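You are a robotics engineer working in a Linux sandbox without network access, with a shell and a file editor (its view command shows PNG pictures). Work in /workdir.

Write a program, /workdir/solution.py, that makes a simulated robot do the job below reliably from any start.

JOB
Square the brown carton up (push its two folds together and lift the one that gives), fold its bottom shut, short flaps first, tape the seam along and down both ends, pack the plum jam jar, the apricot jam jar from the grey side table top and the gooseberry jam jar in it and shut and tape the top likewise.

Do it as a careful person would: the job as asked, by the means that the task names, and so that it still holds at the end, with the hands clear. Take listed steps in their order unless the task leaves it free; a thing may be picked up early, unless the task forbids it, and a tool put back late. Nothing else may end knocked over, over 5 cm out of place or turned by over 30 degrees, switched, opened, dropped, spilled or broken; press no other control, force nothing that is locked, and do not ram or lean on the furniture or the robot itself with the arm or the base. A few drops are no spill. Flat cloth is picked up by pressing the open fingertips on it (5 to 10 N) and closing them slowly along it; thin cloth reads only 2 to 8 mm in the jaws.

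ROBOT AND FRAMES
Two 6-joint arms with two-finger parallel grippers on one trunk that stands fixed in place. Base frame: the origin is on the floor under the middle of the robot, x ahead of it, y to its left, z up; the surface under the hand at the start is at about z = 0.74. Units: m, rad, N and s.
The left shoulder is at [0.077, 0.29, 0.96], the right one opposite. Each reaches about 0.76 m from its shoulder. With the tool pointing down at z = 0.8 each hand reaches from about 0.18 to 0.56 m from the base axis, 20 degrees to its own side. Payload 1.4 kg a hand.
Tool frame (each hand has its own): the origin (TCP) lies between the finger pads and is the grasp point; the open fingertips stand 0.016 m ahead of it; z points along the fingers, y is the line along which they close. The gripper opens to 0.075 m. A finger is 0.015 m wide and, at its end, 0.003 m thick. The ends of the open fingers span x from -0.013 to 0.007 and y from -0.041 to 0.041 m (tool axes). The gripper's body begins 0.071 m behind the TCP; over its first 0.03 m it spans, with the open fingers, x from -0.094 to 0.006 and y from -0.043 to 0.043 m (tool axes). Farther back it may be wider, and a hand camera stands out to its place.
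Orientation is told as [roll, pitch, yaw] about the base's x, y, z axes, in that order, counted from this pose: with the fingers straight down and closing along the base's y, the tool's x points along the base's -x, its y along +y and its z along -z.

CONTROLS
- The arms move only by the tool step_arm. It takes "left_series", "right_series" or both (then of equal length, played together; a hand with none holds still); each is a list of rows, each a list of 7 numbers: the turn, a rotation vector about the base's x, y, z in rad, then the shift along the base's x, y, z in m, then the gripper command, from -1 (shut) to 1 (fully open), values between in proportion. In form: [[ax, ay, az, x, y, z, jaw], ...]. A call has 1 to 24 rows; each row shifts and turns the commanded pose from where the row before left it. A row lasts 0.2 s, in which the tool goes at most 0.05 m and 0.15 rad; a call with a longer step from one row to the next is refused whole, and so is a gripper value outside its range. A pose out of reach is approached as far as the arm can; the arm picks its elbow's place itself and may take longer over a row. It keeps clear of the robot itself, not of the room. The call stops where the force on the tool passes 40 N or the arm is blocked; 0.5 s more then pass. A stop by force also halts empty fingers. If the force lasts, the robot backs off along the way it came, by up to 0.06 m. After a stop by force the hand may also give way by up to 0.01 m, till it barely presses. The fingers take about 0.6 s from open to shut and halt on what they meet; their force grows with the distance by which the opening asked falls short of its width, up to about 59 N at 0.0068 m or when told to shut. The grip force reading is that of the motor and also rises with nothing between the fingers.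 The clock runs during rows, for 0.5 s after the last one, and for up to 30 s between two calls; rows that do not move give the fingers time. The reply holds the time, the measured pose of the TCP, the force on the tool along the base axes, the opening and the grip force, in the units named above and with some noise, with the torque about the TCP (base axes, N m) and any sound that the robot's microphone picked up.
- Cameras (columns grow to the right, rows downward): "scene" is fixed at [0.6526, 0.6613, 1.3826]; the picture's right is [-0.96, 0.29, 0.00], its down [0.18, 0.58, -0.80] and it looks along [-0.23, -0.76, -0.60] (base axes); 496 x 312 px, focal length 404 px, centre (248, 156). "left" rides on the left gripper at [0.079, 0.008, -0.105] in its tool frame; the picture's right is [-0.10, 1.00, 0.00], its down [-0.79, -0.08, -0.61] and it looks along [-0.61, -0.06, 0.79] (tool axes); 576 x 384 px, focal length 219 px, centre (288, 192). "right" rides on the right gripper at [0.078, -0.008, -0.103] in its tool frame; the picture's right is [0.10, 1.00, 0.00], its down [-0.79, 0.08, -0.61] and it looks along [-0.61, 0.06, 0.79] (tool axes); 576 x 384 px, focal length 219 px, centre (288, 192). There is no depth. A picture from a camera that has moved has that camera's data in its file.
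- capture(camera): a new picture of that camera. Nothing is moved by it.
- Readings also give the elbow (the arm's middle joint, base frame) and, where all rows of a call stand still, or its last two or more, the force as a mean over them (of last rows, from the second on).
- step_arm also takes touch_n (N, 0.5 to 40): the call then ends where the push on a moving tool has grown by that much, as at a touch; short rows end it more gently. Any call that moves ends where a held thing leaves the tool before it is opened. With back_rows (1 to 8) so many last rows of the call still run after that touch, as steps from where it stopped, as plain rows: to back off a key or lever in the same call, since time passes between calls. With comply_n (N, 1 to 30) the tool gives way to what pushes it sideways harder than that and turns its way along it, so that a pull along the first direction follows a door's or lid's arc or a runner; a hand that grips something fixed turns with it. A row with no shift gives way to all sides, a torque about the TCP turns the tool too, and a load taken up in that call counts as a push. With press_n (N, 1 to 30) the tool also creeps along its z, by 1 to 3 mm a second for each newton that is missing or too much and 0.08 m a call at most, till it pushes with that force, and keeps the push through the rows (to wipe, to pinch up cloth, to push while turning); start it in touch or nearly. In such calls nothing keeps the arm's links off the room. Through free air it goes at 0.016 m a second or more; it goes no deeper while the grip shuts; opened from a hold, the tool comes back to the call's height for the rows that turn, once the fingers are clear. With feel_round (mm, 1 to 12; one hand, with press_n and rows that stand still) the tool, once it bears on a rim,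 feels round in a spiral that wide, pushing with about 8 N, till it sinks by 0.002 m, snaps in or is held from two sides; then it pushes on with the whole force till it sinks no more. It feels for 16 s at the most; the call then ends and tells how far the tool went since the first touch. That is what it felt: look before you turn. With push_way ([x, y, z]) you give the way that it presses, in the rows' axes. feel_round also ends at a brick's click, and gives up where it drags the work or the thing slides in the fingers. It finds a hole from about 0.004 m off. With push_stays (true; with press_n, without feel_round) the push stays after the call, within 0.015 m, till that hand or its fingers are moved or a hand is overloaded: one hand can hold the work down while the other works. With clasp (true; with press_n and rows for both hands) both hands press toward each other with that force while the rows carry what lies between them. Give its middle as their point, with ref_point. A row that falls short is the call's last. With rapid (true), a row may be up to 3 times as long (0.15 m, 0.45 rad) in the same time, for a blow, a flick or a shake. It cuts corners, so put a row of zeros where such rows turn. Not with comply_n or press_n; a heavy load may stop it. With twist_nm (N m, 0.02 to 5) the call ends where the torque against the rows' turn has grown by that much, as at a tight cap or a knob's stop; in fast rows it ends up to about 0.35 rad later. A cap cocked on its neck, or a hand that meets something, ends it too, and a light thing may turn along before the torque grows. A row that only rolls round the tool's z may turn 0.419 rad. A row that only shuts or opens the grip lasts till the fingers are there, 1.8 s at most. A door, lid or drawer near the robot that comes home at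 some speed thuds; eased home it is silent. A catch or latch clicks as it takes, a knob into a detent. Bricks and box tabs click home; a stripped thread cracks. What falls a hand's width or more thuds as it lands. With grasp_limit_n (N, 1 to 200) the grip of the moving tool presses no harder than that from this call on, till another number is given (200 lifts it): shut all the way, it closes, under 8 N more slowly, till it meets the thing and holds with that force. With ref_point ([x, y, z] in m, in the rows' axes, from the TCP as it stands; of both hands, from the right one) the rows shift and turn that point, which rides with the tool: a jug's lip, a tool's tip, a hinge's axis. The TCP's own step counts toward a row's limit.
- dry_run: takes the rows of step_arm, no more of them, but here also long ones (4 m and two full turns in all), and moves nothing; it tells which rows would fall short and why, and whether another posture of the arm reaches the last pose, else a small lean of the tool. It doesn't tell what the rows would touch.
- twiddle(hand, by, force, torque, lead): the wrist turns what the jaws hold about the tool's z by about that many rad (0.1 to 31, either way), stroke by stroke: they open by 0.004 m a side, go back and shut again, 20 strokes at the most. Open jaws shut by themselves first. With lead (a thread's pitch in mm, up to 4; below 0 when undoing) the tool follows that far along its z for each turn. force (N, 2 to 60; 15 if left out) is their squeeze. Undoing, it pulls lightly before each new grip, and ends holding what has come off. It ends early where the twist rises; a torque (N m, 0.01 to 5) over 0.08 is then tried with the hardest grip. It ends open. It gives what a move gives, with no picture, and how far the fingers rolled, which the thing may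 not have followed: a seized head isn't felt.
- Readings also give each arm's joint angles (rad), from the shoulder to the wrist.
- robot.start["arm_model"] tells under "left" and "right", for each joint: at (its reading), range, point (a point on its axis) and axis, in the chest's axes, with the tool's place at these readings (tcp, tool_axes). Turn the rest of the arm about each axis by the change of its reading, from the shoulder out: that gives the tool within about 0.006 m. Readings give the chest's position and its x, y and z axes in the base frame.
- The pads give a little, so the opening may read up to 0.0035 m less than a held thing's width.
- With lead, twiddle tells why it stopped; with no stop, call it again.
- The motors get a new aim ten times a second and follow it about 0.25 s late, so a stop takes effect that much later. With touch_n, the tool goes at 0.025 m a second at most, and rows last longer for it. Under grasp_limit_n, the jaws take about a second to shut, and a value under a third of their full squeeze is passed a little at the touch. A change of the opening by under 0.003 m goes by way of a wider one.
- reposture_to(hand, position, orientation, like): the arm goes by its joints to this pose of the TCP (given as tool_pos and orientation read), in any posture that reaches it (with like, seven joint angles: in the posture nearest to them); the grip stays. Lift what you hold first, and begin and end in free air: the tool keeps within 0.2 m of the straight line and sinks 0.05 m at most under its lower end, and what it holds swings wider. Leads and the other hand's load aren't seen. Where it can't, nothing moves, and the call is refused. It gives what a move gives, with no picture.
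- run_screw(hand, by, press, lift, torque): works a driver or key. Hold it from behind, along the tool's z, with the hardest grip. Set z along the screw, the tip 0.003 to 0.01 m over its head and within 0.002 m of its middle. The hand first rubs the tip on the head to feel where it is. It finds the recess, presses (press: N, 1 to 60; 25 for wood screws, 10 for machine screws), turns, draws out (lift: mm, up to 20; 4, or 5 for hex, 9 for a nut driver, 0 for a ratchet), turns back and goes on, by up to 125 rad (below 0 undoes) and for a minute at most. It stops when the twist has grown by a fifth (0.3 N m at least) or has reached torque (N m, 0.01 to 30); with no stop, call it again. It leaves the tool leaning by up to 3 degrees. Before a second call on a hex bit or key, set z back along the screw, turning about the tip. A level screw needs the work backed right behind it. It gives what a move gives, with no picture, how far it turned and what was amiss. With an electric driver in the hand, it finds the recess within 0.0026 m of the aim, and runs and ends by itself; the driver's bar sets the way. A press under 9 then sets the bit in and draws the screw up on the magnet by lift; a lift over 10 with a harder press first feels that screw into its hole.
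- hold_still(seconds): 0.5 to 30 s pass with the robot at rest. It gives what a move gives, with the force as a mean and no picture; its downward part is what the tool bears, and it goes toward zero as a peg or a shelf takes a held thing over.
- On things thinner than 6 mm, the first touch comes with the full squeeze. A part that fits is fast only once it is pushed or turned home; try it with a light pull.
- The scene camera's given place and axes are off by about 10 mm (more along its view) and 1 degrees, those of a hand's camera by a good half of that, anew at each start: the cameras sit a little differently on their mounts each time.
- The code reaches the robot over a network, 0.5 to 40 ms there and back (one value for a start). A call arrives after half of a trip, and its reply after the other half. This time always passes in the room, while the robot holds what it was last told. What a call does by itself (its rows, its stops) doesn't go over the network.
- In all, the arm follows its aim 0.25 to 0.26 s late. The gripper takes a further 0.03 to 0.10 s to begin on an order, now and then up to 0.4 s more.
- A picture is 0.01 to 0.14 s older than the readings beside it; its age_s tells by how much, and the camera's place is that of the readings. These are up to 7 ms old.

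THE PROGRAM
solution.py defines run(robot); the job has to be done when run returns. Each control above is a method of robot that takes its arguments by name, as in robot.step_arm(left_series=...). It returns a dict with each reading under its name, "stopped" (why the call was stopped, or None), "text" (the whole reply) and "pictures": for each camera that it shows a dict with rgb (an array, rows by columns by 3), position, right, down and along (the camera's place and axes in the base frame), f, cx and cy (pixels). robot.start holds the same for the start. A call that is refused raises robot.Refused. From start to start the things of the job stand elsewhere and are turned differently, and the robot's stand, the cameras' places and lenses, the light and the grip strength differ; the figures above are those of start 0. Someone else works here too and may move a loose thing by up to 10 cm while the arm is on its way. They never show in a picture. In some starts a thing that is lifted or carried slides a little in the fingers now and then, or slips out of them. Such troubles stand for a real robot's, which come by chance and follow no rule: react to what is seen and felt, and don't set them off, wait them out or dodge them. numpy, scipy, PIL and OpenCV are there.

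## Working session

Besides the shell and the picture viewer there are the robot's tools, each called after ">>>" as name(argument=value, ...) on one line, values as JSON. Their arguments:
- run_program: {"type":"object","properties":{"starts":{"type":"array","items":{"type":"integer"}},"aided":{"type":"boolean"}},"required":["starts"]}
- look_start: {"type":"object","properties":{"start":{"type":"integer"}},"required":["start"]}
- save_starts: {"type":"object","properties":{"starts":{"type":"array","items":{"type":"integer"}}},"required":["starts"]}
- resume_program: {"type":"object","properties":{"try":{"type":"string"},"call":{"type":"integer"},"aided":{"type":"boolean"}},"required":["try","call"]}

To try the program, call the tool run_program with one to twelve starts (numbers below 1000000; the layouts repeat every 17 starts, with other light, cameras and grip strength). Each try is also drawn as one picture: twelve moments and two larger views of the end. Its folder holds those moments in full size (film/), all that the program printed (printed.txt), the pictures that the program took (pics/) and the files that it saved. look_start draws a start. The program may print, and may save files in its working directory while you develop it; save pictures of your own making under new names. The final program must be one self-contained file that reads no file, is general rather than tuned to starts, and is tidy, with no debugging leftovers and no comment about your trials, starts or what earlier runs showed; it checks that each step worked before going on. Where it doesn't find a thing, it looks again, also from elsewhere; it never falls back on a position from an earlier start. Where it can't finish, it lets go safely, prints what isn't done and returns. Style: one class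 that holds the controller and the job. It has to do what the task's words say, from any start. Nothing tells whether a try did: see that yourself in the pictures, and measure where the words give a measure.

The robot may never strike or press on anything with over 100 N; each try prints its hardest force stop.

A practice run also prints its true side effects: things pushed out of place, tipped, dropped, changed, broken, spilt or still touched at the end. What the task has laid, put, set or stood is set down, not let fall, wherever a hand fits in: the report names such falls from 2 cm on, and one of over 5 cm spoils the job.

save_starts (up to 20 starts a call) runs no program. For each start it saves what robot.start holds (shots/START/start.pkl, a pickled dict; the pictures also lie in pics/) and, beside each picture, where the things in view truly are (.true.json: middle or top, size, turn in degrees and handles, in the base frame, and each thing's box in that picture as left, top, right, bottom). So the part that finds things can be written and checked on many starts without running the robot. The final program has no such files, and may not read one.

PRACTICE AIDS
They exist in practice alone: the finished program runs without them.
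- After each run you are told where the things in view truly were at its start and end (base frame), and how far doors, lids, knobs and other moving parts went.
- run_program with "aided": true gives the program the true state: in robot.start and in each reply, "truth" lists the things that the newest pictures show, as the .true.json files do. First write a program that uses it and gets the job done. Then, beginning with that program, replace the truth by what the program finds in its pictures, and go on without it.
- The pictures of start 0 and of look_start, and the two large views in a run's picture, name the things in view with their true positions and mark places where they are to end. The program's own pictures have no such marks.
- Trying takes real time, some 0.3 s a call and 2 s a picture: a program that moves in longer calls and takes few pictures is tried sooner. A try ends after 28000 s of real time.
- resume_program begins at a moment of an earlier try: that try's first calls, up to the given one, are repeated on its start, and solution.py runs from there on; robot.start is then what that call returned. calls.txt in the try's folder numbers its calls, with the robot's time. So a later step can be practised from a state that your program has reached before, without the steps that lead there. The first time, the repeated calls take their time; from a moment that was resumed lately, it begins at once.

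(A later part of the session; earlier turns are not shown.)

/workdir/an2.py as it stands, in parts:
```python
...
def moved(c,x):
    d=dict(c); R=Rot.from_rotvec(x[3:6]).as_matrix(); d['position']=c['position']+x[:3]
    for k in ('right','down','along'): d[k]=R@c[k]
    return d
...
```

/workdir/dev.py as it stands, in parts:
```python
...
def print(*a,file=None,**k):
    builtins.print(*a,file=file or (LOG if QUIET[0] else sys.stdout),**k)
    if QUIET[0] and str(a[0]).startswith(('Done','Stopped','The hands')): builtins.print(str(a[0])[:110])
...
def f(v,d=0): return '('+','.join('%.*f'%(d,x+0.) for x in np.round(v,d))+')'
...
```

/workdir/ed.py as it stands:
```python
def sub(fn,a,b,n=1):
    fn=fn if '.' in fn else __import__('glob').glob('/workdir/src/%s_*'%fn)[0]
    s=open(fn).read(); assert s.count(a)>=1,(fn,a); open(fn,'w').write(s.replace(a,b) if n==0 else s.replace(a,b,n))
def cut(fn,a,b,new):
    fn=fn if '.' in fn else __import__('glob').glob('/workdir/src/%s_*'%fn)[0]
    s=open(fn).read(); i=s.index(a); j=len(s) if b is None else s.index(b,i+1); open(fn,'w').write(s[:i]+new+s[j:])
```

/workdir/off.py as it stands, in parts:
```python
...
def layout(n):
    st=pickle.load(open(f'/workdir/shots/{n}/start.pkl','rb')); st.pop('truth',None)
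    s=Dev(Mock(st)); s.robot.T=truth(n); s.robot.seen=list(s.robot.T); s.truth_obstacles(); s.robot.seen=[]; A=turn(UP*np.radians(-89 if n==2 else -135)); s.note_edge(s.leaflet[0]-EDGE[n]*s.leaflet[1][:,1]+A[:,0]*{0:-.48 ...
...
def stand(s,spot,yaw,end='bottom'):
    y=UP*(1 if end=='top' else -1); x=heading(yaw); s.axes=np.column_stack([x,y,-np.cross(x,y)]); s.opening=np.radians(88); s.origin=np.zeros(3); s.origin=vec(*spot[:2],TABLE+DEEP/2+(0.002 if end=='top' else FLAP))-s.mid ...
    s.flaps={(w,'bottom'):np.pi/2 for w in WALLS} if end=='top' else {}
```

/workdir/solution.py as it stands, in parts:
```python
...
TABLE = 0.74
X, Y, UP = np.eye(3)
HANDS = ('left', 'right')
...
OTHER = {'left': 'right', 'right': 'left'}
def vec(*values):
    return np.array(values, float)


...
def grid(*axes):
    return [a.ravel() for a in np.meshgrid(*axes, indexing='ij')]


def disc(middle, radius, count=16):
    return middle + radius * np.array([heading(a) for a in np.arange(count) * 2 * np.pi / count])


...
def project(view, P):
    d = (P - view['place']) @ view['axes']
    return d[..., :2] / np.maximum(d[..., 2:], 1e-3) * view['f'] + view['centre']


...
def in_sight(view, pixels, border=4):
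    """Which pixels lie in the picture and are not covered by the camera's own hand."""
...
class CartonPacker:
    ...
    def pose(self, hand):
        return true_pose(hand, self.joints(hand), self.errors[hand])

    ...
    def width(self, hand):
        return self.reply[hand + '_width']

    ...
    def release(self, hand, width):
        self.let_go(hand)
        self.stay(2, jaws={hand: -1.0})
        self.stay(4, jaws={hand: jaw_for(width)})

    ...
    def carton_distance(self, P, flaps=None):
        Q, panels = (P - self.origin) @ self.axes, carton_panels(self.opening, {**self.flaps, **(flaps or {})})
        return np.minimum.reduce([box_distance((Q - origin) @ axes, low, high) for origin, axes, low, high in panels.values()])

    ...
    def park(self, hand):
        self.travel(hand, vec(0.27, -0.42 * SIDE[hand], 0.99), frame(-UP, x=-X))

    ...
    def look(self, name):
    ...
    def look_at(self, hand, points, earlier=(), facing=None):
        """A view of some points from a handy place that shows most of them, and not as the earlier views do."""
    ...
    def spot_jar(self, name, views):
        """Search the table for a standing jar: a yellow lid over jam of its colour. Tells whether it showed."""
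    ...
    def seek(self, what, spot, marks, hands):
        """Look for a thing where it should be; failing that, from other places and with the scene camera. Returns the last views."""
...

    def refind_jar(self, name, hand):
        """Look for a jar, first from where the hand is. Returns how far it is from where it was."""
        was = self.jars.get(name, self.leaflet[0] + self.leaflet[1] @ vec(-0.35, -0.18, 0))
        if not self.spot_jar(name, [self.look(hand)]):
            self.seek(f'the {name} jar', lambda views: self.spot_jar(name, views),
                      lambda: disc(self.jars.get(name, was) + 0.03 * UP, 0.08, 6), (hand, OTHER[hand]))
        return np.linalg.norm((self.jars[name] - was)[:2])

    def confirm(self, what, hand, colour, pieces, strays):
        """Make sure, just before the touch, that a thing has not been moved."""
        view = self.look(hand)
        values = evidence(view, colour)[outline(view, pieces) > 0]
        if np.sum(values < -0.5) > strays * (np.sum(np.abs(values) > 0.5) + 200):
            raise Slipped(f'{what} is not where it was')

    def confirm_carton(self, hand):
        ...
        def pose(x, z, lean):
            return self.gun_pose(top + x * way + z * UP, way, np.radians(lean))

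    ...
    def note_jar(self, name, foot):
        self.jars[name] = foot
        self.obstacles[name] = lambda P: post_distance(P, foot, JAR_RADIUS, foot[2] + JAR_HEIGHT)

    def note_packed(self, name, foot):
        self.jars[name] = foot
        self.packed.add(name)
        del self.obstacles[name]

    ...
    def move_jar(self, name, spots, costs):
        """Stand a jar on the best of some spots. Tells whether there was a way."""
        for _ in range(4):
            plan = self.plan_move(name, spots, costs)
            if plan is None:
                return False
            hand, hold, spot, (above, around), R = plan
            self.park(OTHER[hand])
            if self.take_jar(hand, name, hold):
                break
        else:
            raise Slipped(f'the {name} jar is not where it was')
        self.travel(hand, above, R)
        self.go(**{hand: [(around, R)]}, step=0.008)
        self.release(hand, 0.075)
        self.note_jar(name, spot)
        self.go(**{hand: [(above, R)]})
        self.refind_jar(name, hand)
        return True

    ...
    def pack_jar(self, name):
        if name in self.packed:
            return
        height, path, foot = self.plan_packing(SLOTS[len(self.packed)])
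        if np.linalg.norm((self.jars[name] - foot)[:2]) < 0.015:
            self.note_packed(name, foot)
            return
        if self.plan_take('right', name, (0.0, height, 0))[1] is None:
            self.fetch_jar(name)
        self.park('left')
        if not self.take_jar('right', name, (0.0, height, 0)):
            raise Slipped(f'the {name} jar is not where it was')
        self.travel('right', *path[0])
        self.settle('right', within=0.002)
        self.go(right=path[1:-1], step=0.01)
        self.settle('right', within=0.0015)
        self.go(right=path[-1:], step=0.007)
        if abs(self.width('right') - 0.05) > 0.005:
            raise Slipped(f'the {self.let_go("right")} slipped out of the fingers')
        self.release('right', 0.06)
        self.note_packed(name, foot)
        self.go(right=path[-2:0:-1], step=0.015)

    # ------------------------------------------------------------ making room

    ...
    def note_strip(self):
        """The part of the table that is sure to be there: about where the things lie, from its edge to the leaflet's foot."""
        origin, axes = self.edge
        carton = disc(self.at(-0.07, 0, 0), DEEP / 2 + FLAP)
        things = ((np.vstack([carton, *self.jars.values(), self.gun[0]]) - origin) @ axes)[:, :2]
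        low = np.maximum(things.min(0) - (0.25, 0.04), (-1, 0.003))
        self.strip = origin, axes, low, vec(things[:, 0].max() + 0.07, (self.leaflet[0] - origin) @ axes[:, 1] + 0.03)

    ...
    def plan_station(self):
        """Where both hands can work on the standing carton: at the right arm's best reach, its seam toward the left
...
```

View /workdir/v/a.png

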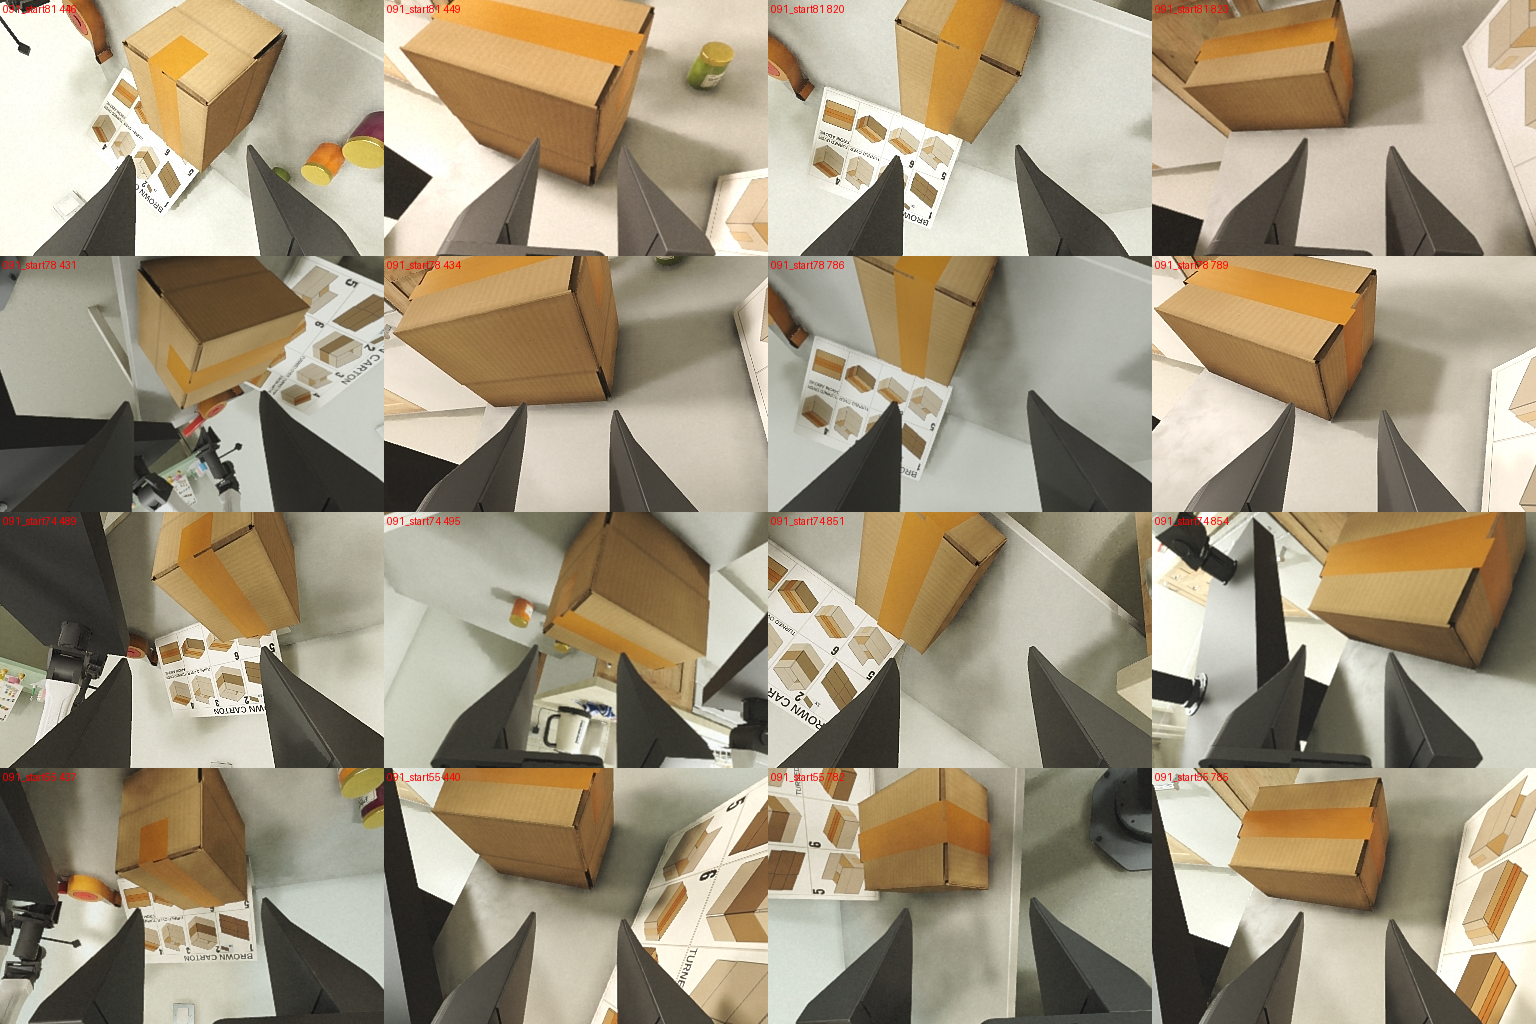

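View /workdir/v/b.png

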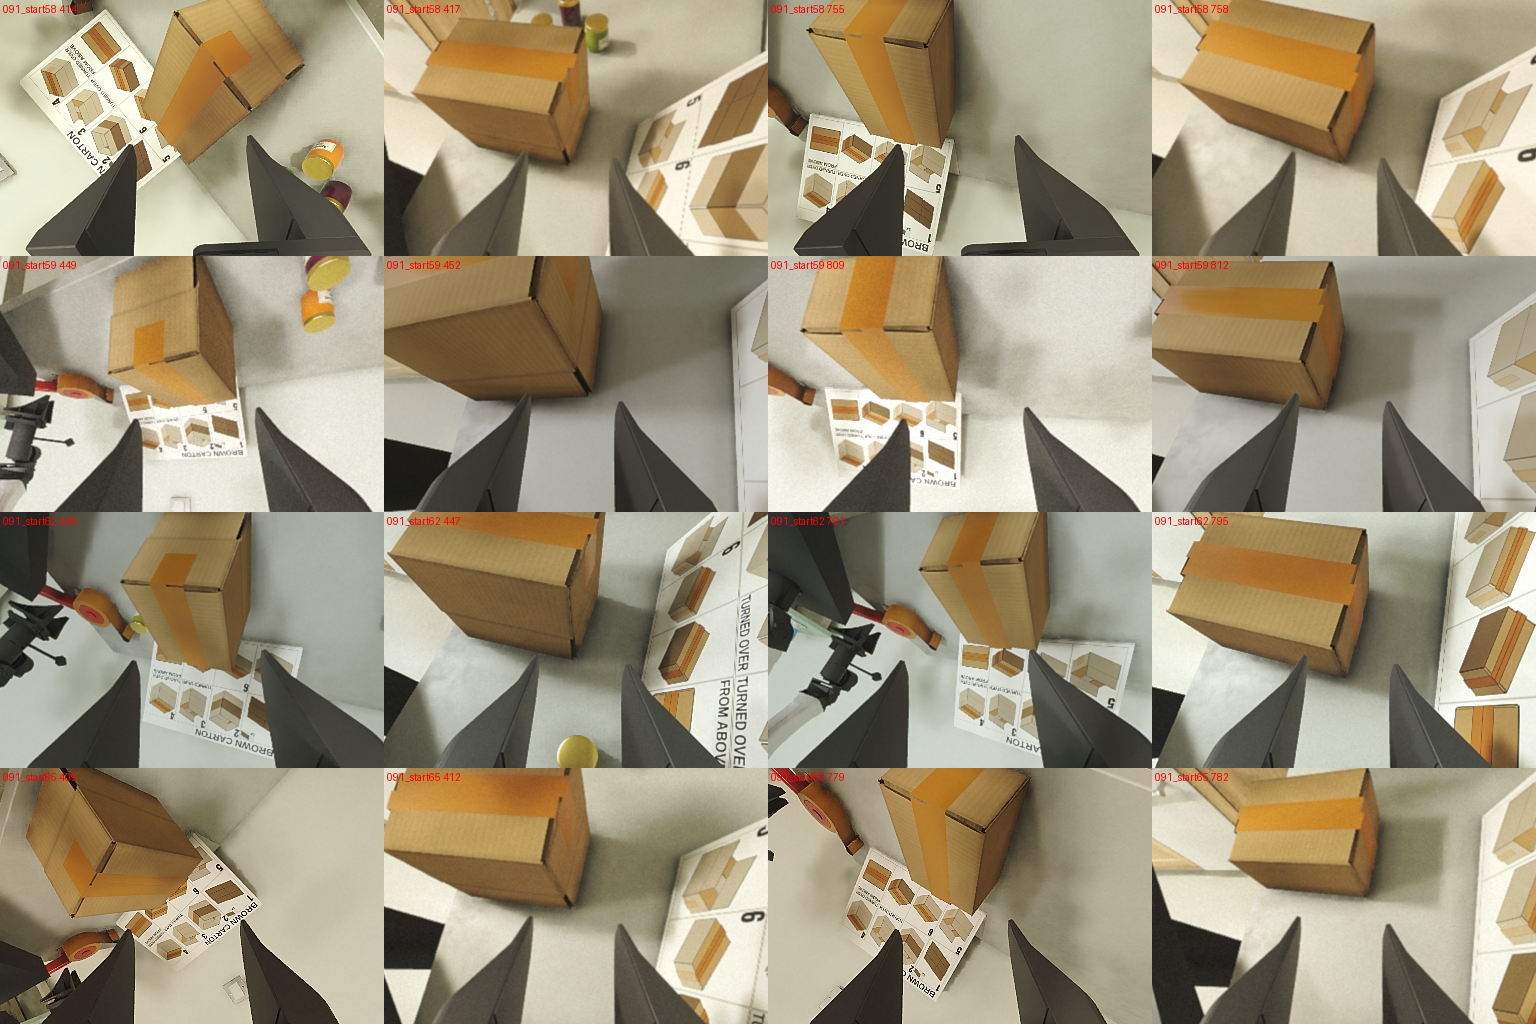

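View /workdir/v/c.png

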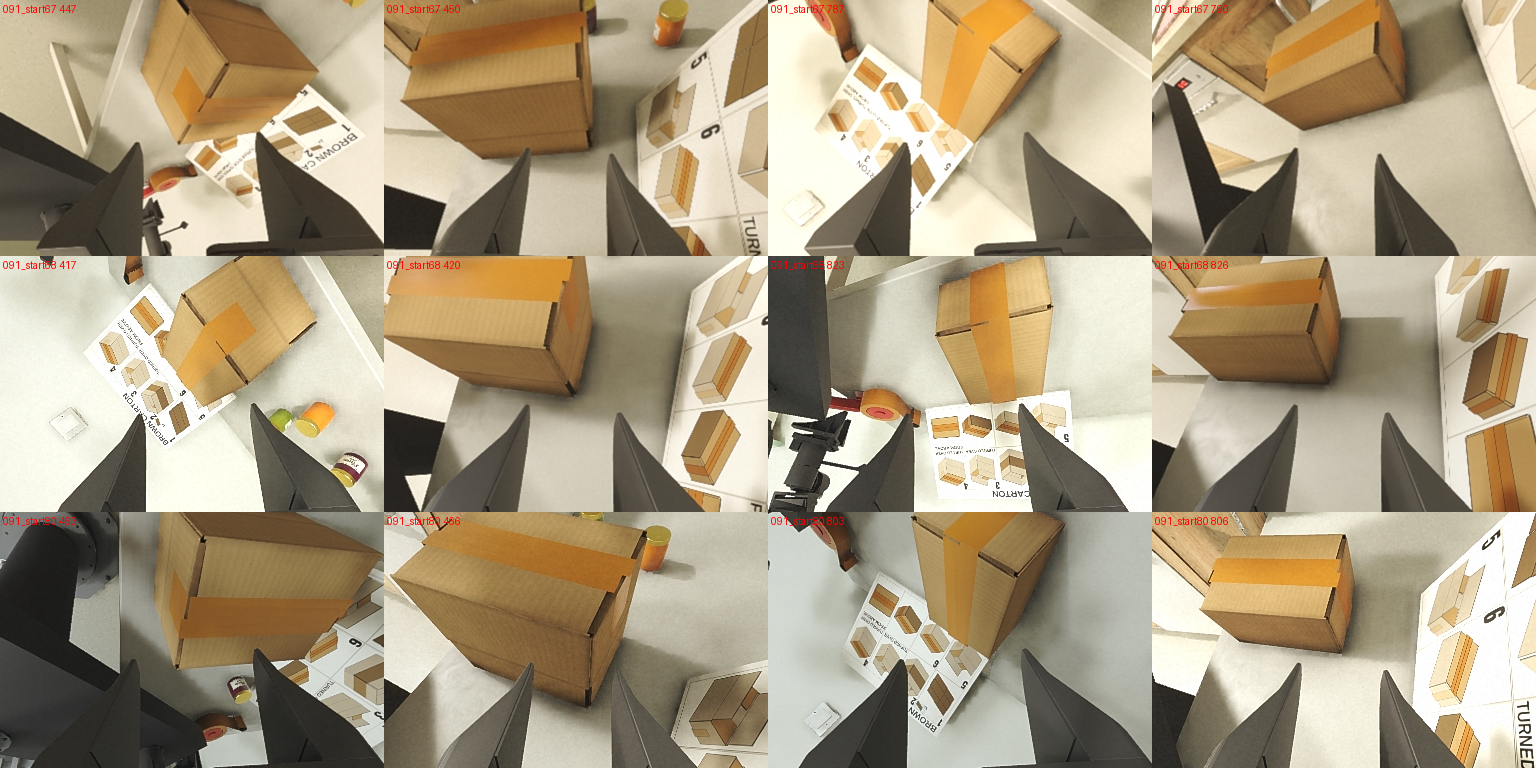

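```bash
cd /workdir && cat ed.py build.py t8.py; sed -n 150,185p src/d_carton.py; grep -n "def jaw_for" -A4 src/*.py; grep -n "^HOLDS" -A2 src/*.py
```

```text
def sub(fn,a,b,n=1):
    fn=fn if '.' in fn else __import__('glob').glob('/workdir/src/%s_*'%fn)[0]
    s=open(fn).read(); assert s.count(a)>=1,(fn,a); open(fn,'w').write(s.replace(a,b) if n==0 else s.replace(a,b,n))
def cut(fn,a,b,new):
    fn=fn if '.' in fn else __import__('glob').glob('/workdir/src/%s_*'%fn)[0]
    s=open(fn).read(); i=s.index(a); j=len(s) if b is None else s.index(b,i+1); open(fn,'w').write(s[:i]+new+s[j:])
"""Concatenate src/*.py without the debugging statements."""
import ast,glob,sys,re
text=''.join(open(f).read() for f in sorted(glob.glob('/workdir/src/*.py')))
def debug(n):
    s=ast.get_source_segment(text,n)
    if isinstance(n,ast.Expr):
        return bool(re.match(r"print\((?!f')|self\.(show|ck|spy|state|trouble|probe)\(|Taper\(",s))
    return isinstance(n,ast.Assign) and s.startswith('self.sure')
lines=text.split('\n')
nodes=[n for n in ast.walk(ast.parse(text)) if isinstance(n,ast.stmt) and isinstance(n,(ast.Expr,ast.Assign)) and debug(n)]
for n in sorted(nodes,key=lambda n:(n.lineno,n.col_offset),reverse=True):
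    assert n.lineno==n.end_lineno
    l=lines[n.lineno-1]; a,b=l[:n.col_offset],l[n.end_col_offset:]
    if a.strip(): l=re.sub(r';\s*$','',a)+b
    else: l=a+re.sub(r'^;\s*','',b)
    lines[n.lineno-1]=l if l.strip() else None
out=open('/workdir/header.txt').read()+'\n'.join(l for l in lines if l is not None)
ast.parse(out)
for i,l in enumerate(out.split('\n')):
    if ';' in re.sub(r'""".*|#.*','',l) and not re.search(r'[a-z]; [a-z]',l) or re.search(r'\bLOG\b|\bf\(|self\.sure|Taper',l): print('?',i+1,l)
open(sys.argv[1] if len(sys.argv)>1 else '/workdir/solution.py','w').write(out)
print(len(out.split('\n')),'lines; longest',max(map(len,out.split('\n'))))
import os; os.environ['OMP_NUM_THREADS']=os.environ['OPENBLAS_NUM_THREADS']='1'
from off import *
import io,contextlib,traceback
from multiprocessing import Pool
def w(n):
    s=layout(n); b=io.StringIO(); t=time.time(); s.ck=lambda k:print('CK',k)
    with contextlib.redirect_stdout(b):
        try: s.park('left'); s.park('right'); s.first=1; s.note_strip(); s.plan_station(); s.work(); r=[l for l in b.getvalue().split('\n') if l.startswith(('Done','Stop'))][0][:90]
        except Exception as e: r='FAIL '+repr(e)+' '+' '.join(x.name for x in traceback.extract_tb(sys.exc_info()[2])[1:])
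    open('/tmp/mock%d.txt'%n,'w').write(b.getvalue()); L=b.getvalue().split('\n')
    return '== %d %s cpu %.0f robot %.0f\n'%(n,r,time.time()-t,s.reply['t'])+('\n'.join('   '+l[:220] for l in L if l.startswith(('move','  no','   no','   best','!'))) if V else '')[:700]
V='-v' in sys.argv
if __name__=='__main__':
  with Pool(2) as P:
    for r in P.imap(w,[int(a) for a in sys.argv[1:] if a!='-v'] or range(17)): print(r.rstrip(),flush=True)
            squeeze = min([0.015] + [distance(centres[1:, None] + swung[1:]).min() for distance in self.obstacles.values()])
            for hand, (wall, ahead) in product(HANDS, holds):
                p, R, cost = self.flap_grips(hand, (wall, end))
                places, turns = centres + spin(M, p[:, None] - middle), M @ R[:, None]
                ends = places[:, [0, -1]] - 0.042 * turns[:, [0, -1]][..., 2]
                backed = eased(hand, ends, turns[:, [0, -1]])
                backed[:, 0], turns[:, 0] = (turn(ahead * unit(rise)) @ a[:, 0] for a in (backed, turns))
                places = np.concatenate([ends[:, :1], places, ends[:, 1:]], 1)
                turns = np.concatenate([backed[:, :1], turns, backed[:, 1:]], 1)
                score, i = self.best(hand, places, turns, cost + 0.2 * abs(yaw) + 0.4 * (wall in WALLS[1::2])
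                                     + 2 * ahead - 30 * squeeze, 0.05, ignore=['carton', 'arm'])
                if i is not None:
                    plans.append((score, hand, list(zip(places[i], turns[i])), M[-1], centres[-1]))
        if not plans:
            raise Unfinished('no flap to carry the carton by is in reach')
        score, hand, path, M, centre = max(plans, key=lambda plan: plan[0]); print('carry',hand,'%.2f'%score)
        self.park(OTHER[hand])
        self.travel(hand, *path[0], jaw=0.5)
        self.confirm_carton(hand)
        self.go(**{hand: path[1:2]}, step=0.01)
        self.stay(6, jaws={hand: -1.0}); self.show(hand)
        if self.width(hand) < 0.0005:
            raise Slipped('the fingers missed the flap')
        self.take_up(hand, 'carton', 0.0, TIP, TIP, [])
        self.go(**{hand: path[2:-2]}, step=0.012, swing=0.06)
        self.go(**{hand: path[-2:-1]}, step=0.005)
        self.release(hand, 0.056)
        self.origin, self.axes = centre + M @ (self.origin - middle), M @ self.axes
        self.go(**{hand: path[-1:]}, step=0.01)

    def turn_over(self):
        """Lift the carton between two fingertips on its long sides, below and beside its centre of gravity,
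        so that it swings most of the way round, and roll it down onto its bottom."""
        top, way = self.seam()
        across, spot = np.cross(way, UP), vec(*top[:2], TABLE)
        stages = np.array([(0.04, 0.046, 0.018, 0), (0.04, 0.046, 0, 0), (0.065, 0.217, 0, 0.5), (0.065, 0.186, 0, 0.5),
src/a_geometry.py:101:def jaw_for(width):
src/a_geometry.py-102-    return width / 0.0375 - 1
src/a_geometry.py-103-
src/a_geometry.py-104-
src/a_geometry.py-105-def shoulder(hand):
src/b_things.py:111:HOLDS = ((0.0, 0.045, 0), (0.4, 0.043, 0), (0.7, 0.04, 0), (0.9, 0.04, 0), (1.05, 0.045, 0.002),
src/b_things.py-112-         (1.15, 0.055, 0.005), (1.15, 0.055, 0.012), (1.15, 0.055, 0.019))
src/b_things.py-113-
```

```bash
cd /workdir && python - <<'E'
from ed import *
sub('g','''        self.release(hand, 0.075)
        self.note_jar(name, spot)
''','''        try:
            self.release(hand, 0.075)
        finally:
            self.note_jar(name, spot)
''')
sub('g','''        self.release('right', 0.06)
        self.note_packed(name, foot)
''','''        try:
            self.release('right', 0.06)
        finally:
            self.note_packed(name, foot)
''')
cut('ca','    def refind_jar(self','    def confirm(self','''    def refind_jar(self, name, hand):
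        """Look for a jar: from where the hand is, round where it was, then all along the table. Returns how far it has moved."""
        places = self.leaflet[0] + np.transpose(grid((-0.35, -0.15, 0.05, 0.25, -0.55), [-0.18], [0.0])) @ self.leaflet[1].T
        was = self.jars.get(name, places[0])
        try:
            if not self.spot_jar(name, [self.look(hand)]):
                self.seek(f'the {name} jar', lambda views: self.spot_jar(name, views),
                          lambda: disc(self.jars.get(name, was) + 0.03 * UP, 0.08, 6), (hand, OTHER[hand]))
        except Unfinished:
            views = (self.look_at(h, disc(place + 0.06 * UP, 0.12, 6)) for place, h in product(places, HANDS))
            if not any(self.spot_jar(name, [view]) for view in views):
                raise
        return np.linalg.norm((self.jars[name] - was)[:2])

''')
E
python build.py && diff bak/solution_091.py solution.py
cat > t60.py <<'E'
import os; os.environ['OMP_NUM_THREADS']=os.environ['OPENBLAS_NUM_THREADS']='1'
from off import *
# the wide search, on the mock: does some view have a jar at (0.412,-0.341) in sight, past the carton?
s=layout(1); s.park('left'); s.park('right'); s.note_strip(); s.plan_station()
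stand(s,s.station[0],s.station[1],'top'); s.square=True
s.note_jar('plum',vec(0.668,-0.147,TABLE)); s.note_jar('apricot',vec(.704,.099,TABLE)); s.note_jar('gooseberry',vec(.617,.044,TABLE))
true=vec(0.412,-0.341,TABLE+0.03); n=[0]
def spot(name,views):
    n[0]+=1; v=views[-1]
    if v['name'] not in HANDS: return False
    h=v['name']; p,R=s.pose(h); view={**s.lens[h],'place':v['place'],'axes':R@s.mount[h][1],'width':s.width(h)}
    vis=bool(in_sight(view,project(view,true[None]))[0]); free=s.carton_distance(np.linspace(v['place'],true,200)).min()>0.003
    print(n[0],h,f(v['place'],2),'tip z %.2f'%p[2],'in sight',vis,'clear',free)
    return False
s.spot_jar=spot
t=time.time()
try: s.refind_jar('plum','left')
except Unfinished as e: print('raised',e,time.time()-t)
E
python t60.py
```

```text
2242 lines; longest 159
1217,1221c1217,1227
<         """Look for a jar, first from where the hand is. Returns how far it is from where it was."""
<         was = self.jars.get(name, self.leaflet[0] + self.leaflet[1] @ vec(-0.35, -0.18, 0))
<         if not self.spot_jar(name, [self.look(hand)]):
<             self.seek(f'the {name} jar', lambda views: self.spot_jar(name, views),
<                       lambda: disc(self.jars.get(name, was) + 0.03 * UP, 0.08, 6), (hand, OTHER[hand]))
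---
>         """Look for a jar: from where the hand is, round where it was, then all along the table. Returns how far it has moved."""
>         places = self.leaflet[0] + np.transpose(grid((-0.35, -0.15, 0.05, 0.25, -0.55), [-0.18], [0.0])) @ self.leaflet[1].T
>         was = self.jars.get(name, places[0])
>         try:
>             if not self.spot_jar(name, [self.look(hand)]):
>                 self.seek(f'the {name} jar', lambda views: self.spot_jar(name, views),
>                           lambda: disc(self.jars.get(name, was) + 0.03 * UP, 0.08, 6), (hand, OTHER[hand]))
>         except Unfinished:
>             views = (self.look_at(h, disc(place + 0.06 * UP, 0.12, 6)) for place, h in product(places, HANDS))
>             if not any(self.spot_jar(name, [view]) for view in views):
>                 raise
1961,1962c1967,1970
<         self.release(hand, 0.075)
<         self.note_jar(name, spot)
---
>         try:
>             self.release(hand, 0.075)
>         finally:
>             self.note_jar(name, spot)
2024,2025c2032,2035
<         self.release('right', 0.06)
<         self.note_packed(name, foot)
---
>         try:
>             self.release('right', 0.06)
>         finally:
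>             self.note_packed(name, foot)
   [1] heard: rip
   [2] heard: rip
station 23.0 (0.447,-0.136,0.740) inside 0.017 room 0.096
1 left (0.19,0.43,1.09) tip z 0.99 in sight False clear False
   [3] heard: rip
   [4] heard: rip
2 right (0.44,-0.26,1.01) tip z 0.96 in sight False clear True
   [5] heard: rip
3 left (0.53,0.15,0.98) tip z 0.93 in sight False clear False
   [6] heard: rip
4 right (0.54,-0.44,0.96) tip z 0.95 in sight False clear True
   [7] heard: rip
6 left (0.57,0.14,0.97) tip z 0.91 in sight False clear False
   [8] heard: rip
7 right (0.37,-0.18,1.02) tip z 0.97 in sight False clear True
   [9] heard: rip
8 left (0.54,0.21,1.02) tip z 0.95 in sight False clear False
   [10] heard: rip
9 right (0.41,-0.17,1.01) tip z 0.99 in sight False clear True
   [11] heard: rip
10 left (0.48,0.12,0.97) tip z 0.95 in sight True clear False
   [12] heard: rip
11 right (0.31,-0.23,1.02) tip z 0.96 in sight True clear True
   [13] heard: rip
12 left (0.40,0.00,0.99) tip z 0.97 in sight True clear False
   [14] heard: rip
13 right (0.21,-0.33,1.06) tip z 0.97 in sight True clear True
   [15] heard: rip
14 left (0.18,-0.13,0.99) tip z 0.98 in sight True clear True
   [16] heard: rip
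15 right (0.08,-0.40,1.07) tip z 0.98 in sight True clear True
   [17] heard: rip
16 left (0.56,0.10,1.06) tip z 0.98 in sight False clear False
   [18] heard: rip
   [19] heard: rip
17 right (0.64,-0.14,1.00) tip z 0.96 in sight False clear True
raised the plum jar is not to be seen 0.9389474391937256
```

```bash
cd /workdir && timeout 200 python t8.py 1 2 && python build.py && cp solution.py bak/solution_092.py && rm -rf bak/src_092 && cp -r src bak/src_092 && python -c "import solution" && grep -nE "open\(|truth|pickle|json|import " solution.py
```

```text
== 1 Done: the carton holds 3 jars and is taped at both ends. cpu 21 robot 948
== 2 Done: the carton holds 3 jars and is taped at both ends. cpu 19 robot 916
2242 lines; longest 159
7:import re
8:from functools import partial
9:from itertools import product
11:import cv2
12:import numpy as np
13:from scipy.ndimage import map_coordinates
14:from scipy.optimize import least_squares
15:from scipy.spatial import ConvexHull
16:from scipy.spatial.transform import Rotation
```

>>> run_program(starts=[69,70,71,72,73,75,76,77,79,82,83,84], aided=false)

```text
start 69: the program ran to its end; ended at 1396 s after 811 calls; force stops 0; side effects: none; picture: runs/092_start69/film.png
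truly, at the start (base frame, m): brown carton middle [0.44, -0.166, 0.742], turned -133.0 degrees; plum jam jar middle [0.668, -0.147, 0.771], turned -155.0 degrees; brown carton inside top [0.409, -0.138, 0.813], turned -133.0 degrees; apricot jam jar middle [0.592, -0.074, 0.771], turned -177.0 degrees; gooseberry jam jar middle [0.632, -0.249, 0.771], turned 168.0 degrees; brown carton back wall middle [0.344, -0.269, 0.751], turned to 178.0 degrees (shut 90.0, open 0.0); brown carton back bottom flap middle [0.283, -0.212, 0.751], turned to 0.0 degrees (shut 90.0, open 0.0); brown carton right bottom flap middle [0.265, -0.236, 0.744], turned to -0.0 degrees (shut 90.0, open 0.0); brown carton back top flap middle [0.406, -0.326, 0.751], turned to 0.0 degrees (shut 90.0, open 0.0); brown carton front bottom flap middle [0.378, -0.109, 0.742], turned to 0.0 degrees (shut 90.0, open 0.0); brown carton left bottom flap middle [0.402, -0.09, 0.748], turned to 0.0 degrees (shut 90.0, open 0.0); brown carton left wall middle [0.46, -0.144, 0.748], turned to 2.0 degrees (shut 90.0, open 0.0); brown carton front top flap middle [0.501, -0.224, 0.742], turned to 0.0 degrees (shut 90.0, open 0.0); brown carton left top flap middle [0.519, -0.199, 0.748], turned to 0.0 degrees (shut 90.0, open 0.0); red tape gun middle [0.233, -0.456, 0.769], turned -39.0 degrees; carton leaflet middle [0.632, -0.462, 0.873], turned -135.0 degrees
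truly, at the end (base frame, m): brown carton middle [0.397, -0.178, 0.79], turned 133.0 degrees; red tape gun middle [0.23, -0.521, 0.769], turned 3.0 degrees; brown carton front top flap middle [0.423, -0.154, 0.838], turned to 90.3 degrees (shut 90.0, open 0.0); brown carton left top flap middle [0.492, -0.176, 0.833], turned to 92.1 degrees (shut 90.0, open 0.0); carton leaflet middle [0.632, -0.462, 0.873], turned -135.0 degrees; brown carton right top flap middle [0.403, -0.078, 0.834], turned to 90.0 degrees (shut 90.0, open 0.0); brown carton back top flap middle [0.471, -0.1, 0.838], turned to 90.3 degrees (shut 90.0, open 0.0); brown carton right wall middle [0.377, -0.053, 0.79], turned to 87.3 degrees (shut 90.0, open 0.0)
truly, parts that move: brown carton back wall turns from 90 (shut) to 0 (open) degrees: 178 at the start, 46.1 to 178 on the way, 92.7 at the end; brown carton back bottom flap turns from 90 (shut) to 0 (open) degrees: 0 at the start, -4.9 to 90.4 on the way, 90 at the end; brown carton right bottom flap turns from 90 (shut) to 0 (open) degrees: -0 at the start, -0 to 153.5 on the way, 89.7 at the end; brown carton back top flap turns from 90 (shut) to 0 (open) degrees: 0 at the start, -1.4 to 90.3 on the way, 90.3 at the end; brown carton front bottom flap turns from 90 (shut) to 0 (open) degrees: 0 at the start, -3.4 to 90.5 on the way, 90 at the end; brown carton left bottom flap turns from 90 (shut) to 0 (open) degrees: 0 at the start, 0 to 154.1 on the way, 90.5 at the end; brown carton left wall turns from 90 (shut) to 0 (open) degrees: 2 at the start, 2 to 133.9 on the way, 87.3 at the end; brown carton front top flap turns from 90 (shut) to 0 (open) degrees: 0 at the start, -1.5 to 90.4 on the way, 90.3 at the end
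Trying again: the apricot slipped out of the fingers.
Trying again: the gooseberry slipped out of the fingers.
Done: the carton holds 3 jars and is taped at both ends.

start 70: the program ran to its end; ended at 1290 s after 737 calls; force stops 0; side effects: none; picture: runs/092_start70/film.png
truly, at the start (base frame, m): plum jam jar middle [0.383, 0.275, 0.771], turned 109.0 degrees; brown carton inside top [0.395, 0.121, 0.813], turned -103.0 degrees; apricot jam jar middle [0.593, 0.385, 0.771], turned 123.0 degrees; gooseberry jam jar middle [0.34, 0.402, 0.771], turned 23.0 degrees; brown carton back bottom flap middle [0.323, -0.006, 0.751], turned to 0.0 degrees (shut 90.0, open 0.0); brown carton right bottom flap middle [0.32, -0.036, 0.744], turned to -0.0 degrees (shut 90.0, open 0.0); brown carton back wall middle [0.404, -0.025, 0.751], turned to 178.0 degrees (shut 90.0, open 0.0); brown carton right wall middle [0.398, -0.055, 0.744], turned to 2.0 degrees (shut 90.0, open 0.0); brown carton front bottom flap middle [0.355, 0.13, 0.742], turned to 0.0 degrees (shut 90.0, open 0.0); brown carton left bottom flap middle [0.365, 0.158, 0.748], turned to 0.0 degrees (shut 90.0, open 0.0); brown carton left wall middle [0.443, 0.14, 0.748], turned to 2.0 degrees (shut 90.0, open 0.0); brown carton back top flap middle [0.486, -0.044, 0.751], turned to 0.0 degrees (shut 90.0, open 0.0); brown carton right top flap middle [0.475, -0.073, 0.744], turned to -0.0 degrees (shut 90.0, open 0.0); brown carton front top flap middle [0.518, 0.092, 0.742], turned to 0.0 degrees (shut 90.0, open 0.0); brown carton left top flap middle [0.521, 0.122, 0.748], turned to 0.0 degrees (shut 90.0, open 0.0); red tape gun middle [0.439, -0.239, 0.769], turned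 8.0 degrees
truly, at the end (base frame, m): brown carton middle [0.484, -0.032, 0.79], turned -46.0 degrees; brown carton back wall middle [0.385, -0.137, 0.79], turned to 92.8 degrees (shut 90.0, open 0.0); dish cloth middle [0.07, 0.719, 0.915], its own corners [[0.038, 0.695, 0.901], [0.091, 0.643, 0.903], [0.173, 0.76, 0.901], [-0.041, 0.786, 0.901]], 39% lying open; brown carton back top flap middle [0.411, -0.112, 0.838], turned to 90.1 degrees (shut 90.0, open 0.0); brown carton right top flap middle [0.479, -0.133, 0.833], turned to 91.2 degrees (shut 90.0, open 0.0); red tape gun middle [0.557, -0.3, 0.769], turned 69.0 degrees; brown carton right wall middle [0.505, -0.158, 0.79], turned to 87.2 degrees (shut 90.0, open 0.0); brown carton left top flap middle [0.39, -0.036, 0.834], turned to 90.0 degrees (shut 90.0, open 0.0); brown carton front top flap middle [0.458, -0.057, 0.838], turned to 90.3 degrees (shut 90.0, open 0.0)
truly, parts that move: brown carton back bottom flap turns from 90 (shut) to 0 (open) degrees: 0 at the start, -19.9 to 90.4 on the way, 90 at the end; brown carton right bottom flap turns from 90 (shut) to 0 (open) degrees: -0 at the start, -0 to 155.1 on the way, 89.7 at the end; brown carton back wall turns from 90 (shut) to 0 (open) degrees: 178 at the start, 45 to 178 on the way, 92.8 at the end; brown carton right wall turns from 90 (shut) to 0 (open) degrees: 2 at the start, 2 to 135 on the way, 87.2 at the end; brown carton front bottom flap turns from 90 (shut) to 0 (open) degrees: 0 at the start, -2 to 90.4 on the way, 90 at the end; brown carton left bottom flap turns from 90 (shut) to 0 (open) degrees: 0 at the start, 0 to 151.7 on the way, 89.7 at the end; brown carton left wall turns from 90 (shut) to 0 (open) degrees: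 2 at the start, 2 to 135 on the way, 87.2 at the end; brown carton back top flap turns from 90 (shut) to 0 (open) degrees: 0 at the start, -1.4 to 90.4 on the way, 90.1 at the end
Done: the carton holds 3 jars and is taped at both ends.

start 71: the program ran to its end; ended at 1291 s after 735 calls; force stops 0; side effects: none; picture: runs/092_start71/film.png
truly, at the start (base frame, m): brown carton middle [0.428, -0.301, 0.742], turned -135.0 degrees; plum jam jar middle [0.672, -0.165, 0.771], turned -136.0 degrees; brown carton inside top [0.398, -0.271, 0.813], turned -135.0 degrees; apricot jam jar middle [0.735, -0.262, 0.771], turned -2.0 degrees; gooseberry jam jar middle [0.721, -0.091, 0.771], turned 157.0 degrees; brown carton back bottom flap middle [0.27, -0.34, 0.751], turned to 0.0 degrees (shut 90.0, open 0.0); brown carton front bottom flap middle [0.369, -0.241, 0.742], turned to 0.0 degrees (shut 90.0, open 0.0); brown carton left bottom flap middle [0.393, -0.223, 0.748], turned to 0.0 degrees (shut 90.0, open 0.0); brown carton right bottom flap middle [0.251, -0.364, 0.744], turned to -0.0 degrees (shut 90.0, open 0.0); brown carton back wall middle [0.329, -0.399, 0.751], turned to 178.0 degrees (shut 90.0, open 0.0); brown carton left wall middle [0.449, -0.279, 0.748], turned to 2.0 degrees (shut 90.0, open 0.0); brown carton back top flap middle [0.388, -0.459, 0.751], turned to 0.0 degrees (shut 90.0, open 0.0); brown carton left top flap middle [0.506, -0.336, 0.748], turned to 0.0 degrees (shut 90.0, open 0.0); brown carton front top flap middle [0.487, -0.36, 0.742], turned to 0.0 degrees (shut 90.0, open 0.0); red tape gun middle [0.237, -0.617, 0.769], turned -39.0 degrees
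truly, at the end (base frame, m): brown carton middle [0.507, -0.166, 0.79], turned -59.0 degrees; brown carton back top flap middle [0.418, -0.227, 0.838], turned to 90.2 degrees (shut 90.0, open 0.0); brown carton back wall middle [0.387, -0.246, 0.79], turned to 92.7 degrees (shut 90.0, open 0.0); red tape gun middle [0.212, -0.645, 0.769], turned 4.0 degrees; brown carton left top flap middle [0.414, -0.148, 0.834], turned to 90.0 degrees (shut 90.0, open 0.0); brown carton front top flap middle [0.476, -0.184, 0.838], turned to 90.3 degrees (shut 90.0, open 0.0); brown carton left wall middle [0.394, -0.119, 0.79], turned to 87.3 degrees (shut 90.0, open 0.0); carton leaflet middle [0.597, -0.568, 0.873], turned -135.0 degrees
truly, parts that move: brown carton back bottom flap turns from 90 (shut) to 0 (open) degrees: 0 at the start, -6.1 to 90.5 on the way, 90 at the end; brown carton front bottom flap turns from 90 (shut) to 0 (open) degrees: 0 at the start, -0.1 to 90.4 on the way, 90 at the end; brown carton left bottom flap turns from 90 (shut) to 0 (open) degrees: 0 at the start, 0 to 153.6 on the way, 89.7 at the end; brown carton right bottom flap turns from 90 (shut) to 0 (open) degrees: -0 at the start, -0 to 154 on the way, 90.7 at the end; brown carton back wall turns from 90 (shut) to 0 (open) degrees: 178 at the start, 46.2 to 178 on the way, 92.7 at the end; brown carton left wall turns from 90 (shut) to 0 (open) degrees: 2 at the start, 2 to 133.8 on the way, 87.3 at the end; brown carton back top flap turns from 90 (shut) to 0 (open) degrees: 0 at the start, -1.5 to 90.4 on the way, 90.2 at the end; brown carton left top flap turns from 90 (shut) to 0 (open) degrees: 0 at the start, 0 to 105.5 on the way, 90 at the end
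Done: the carton holds 3 jars and is taped at both ends.

start 72: the program ran to its end; ended at 1369 s after 789 calls; force stops 0; side effects: none; picture: runs/092_start72/film.png
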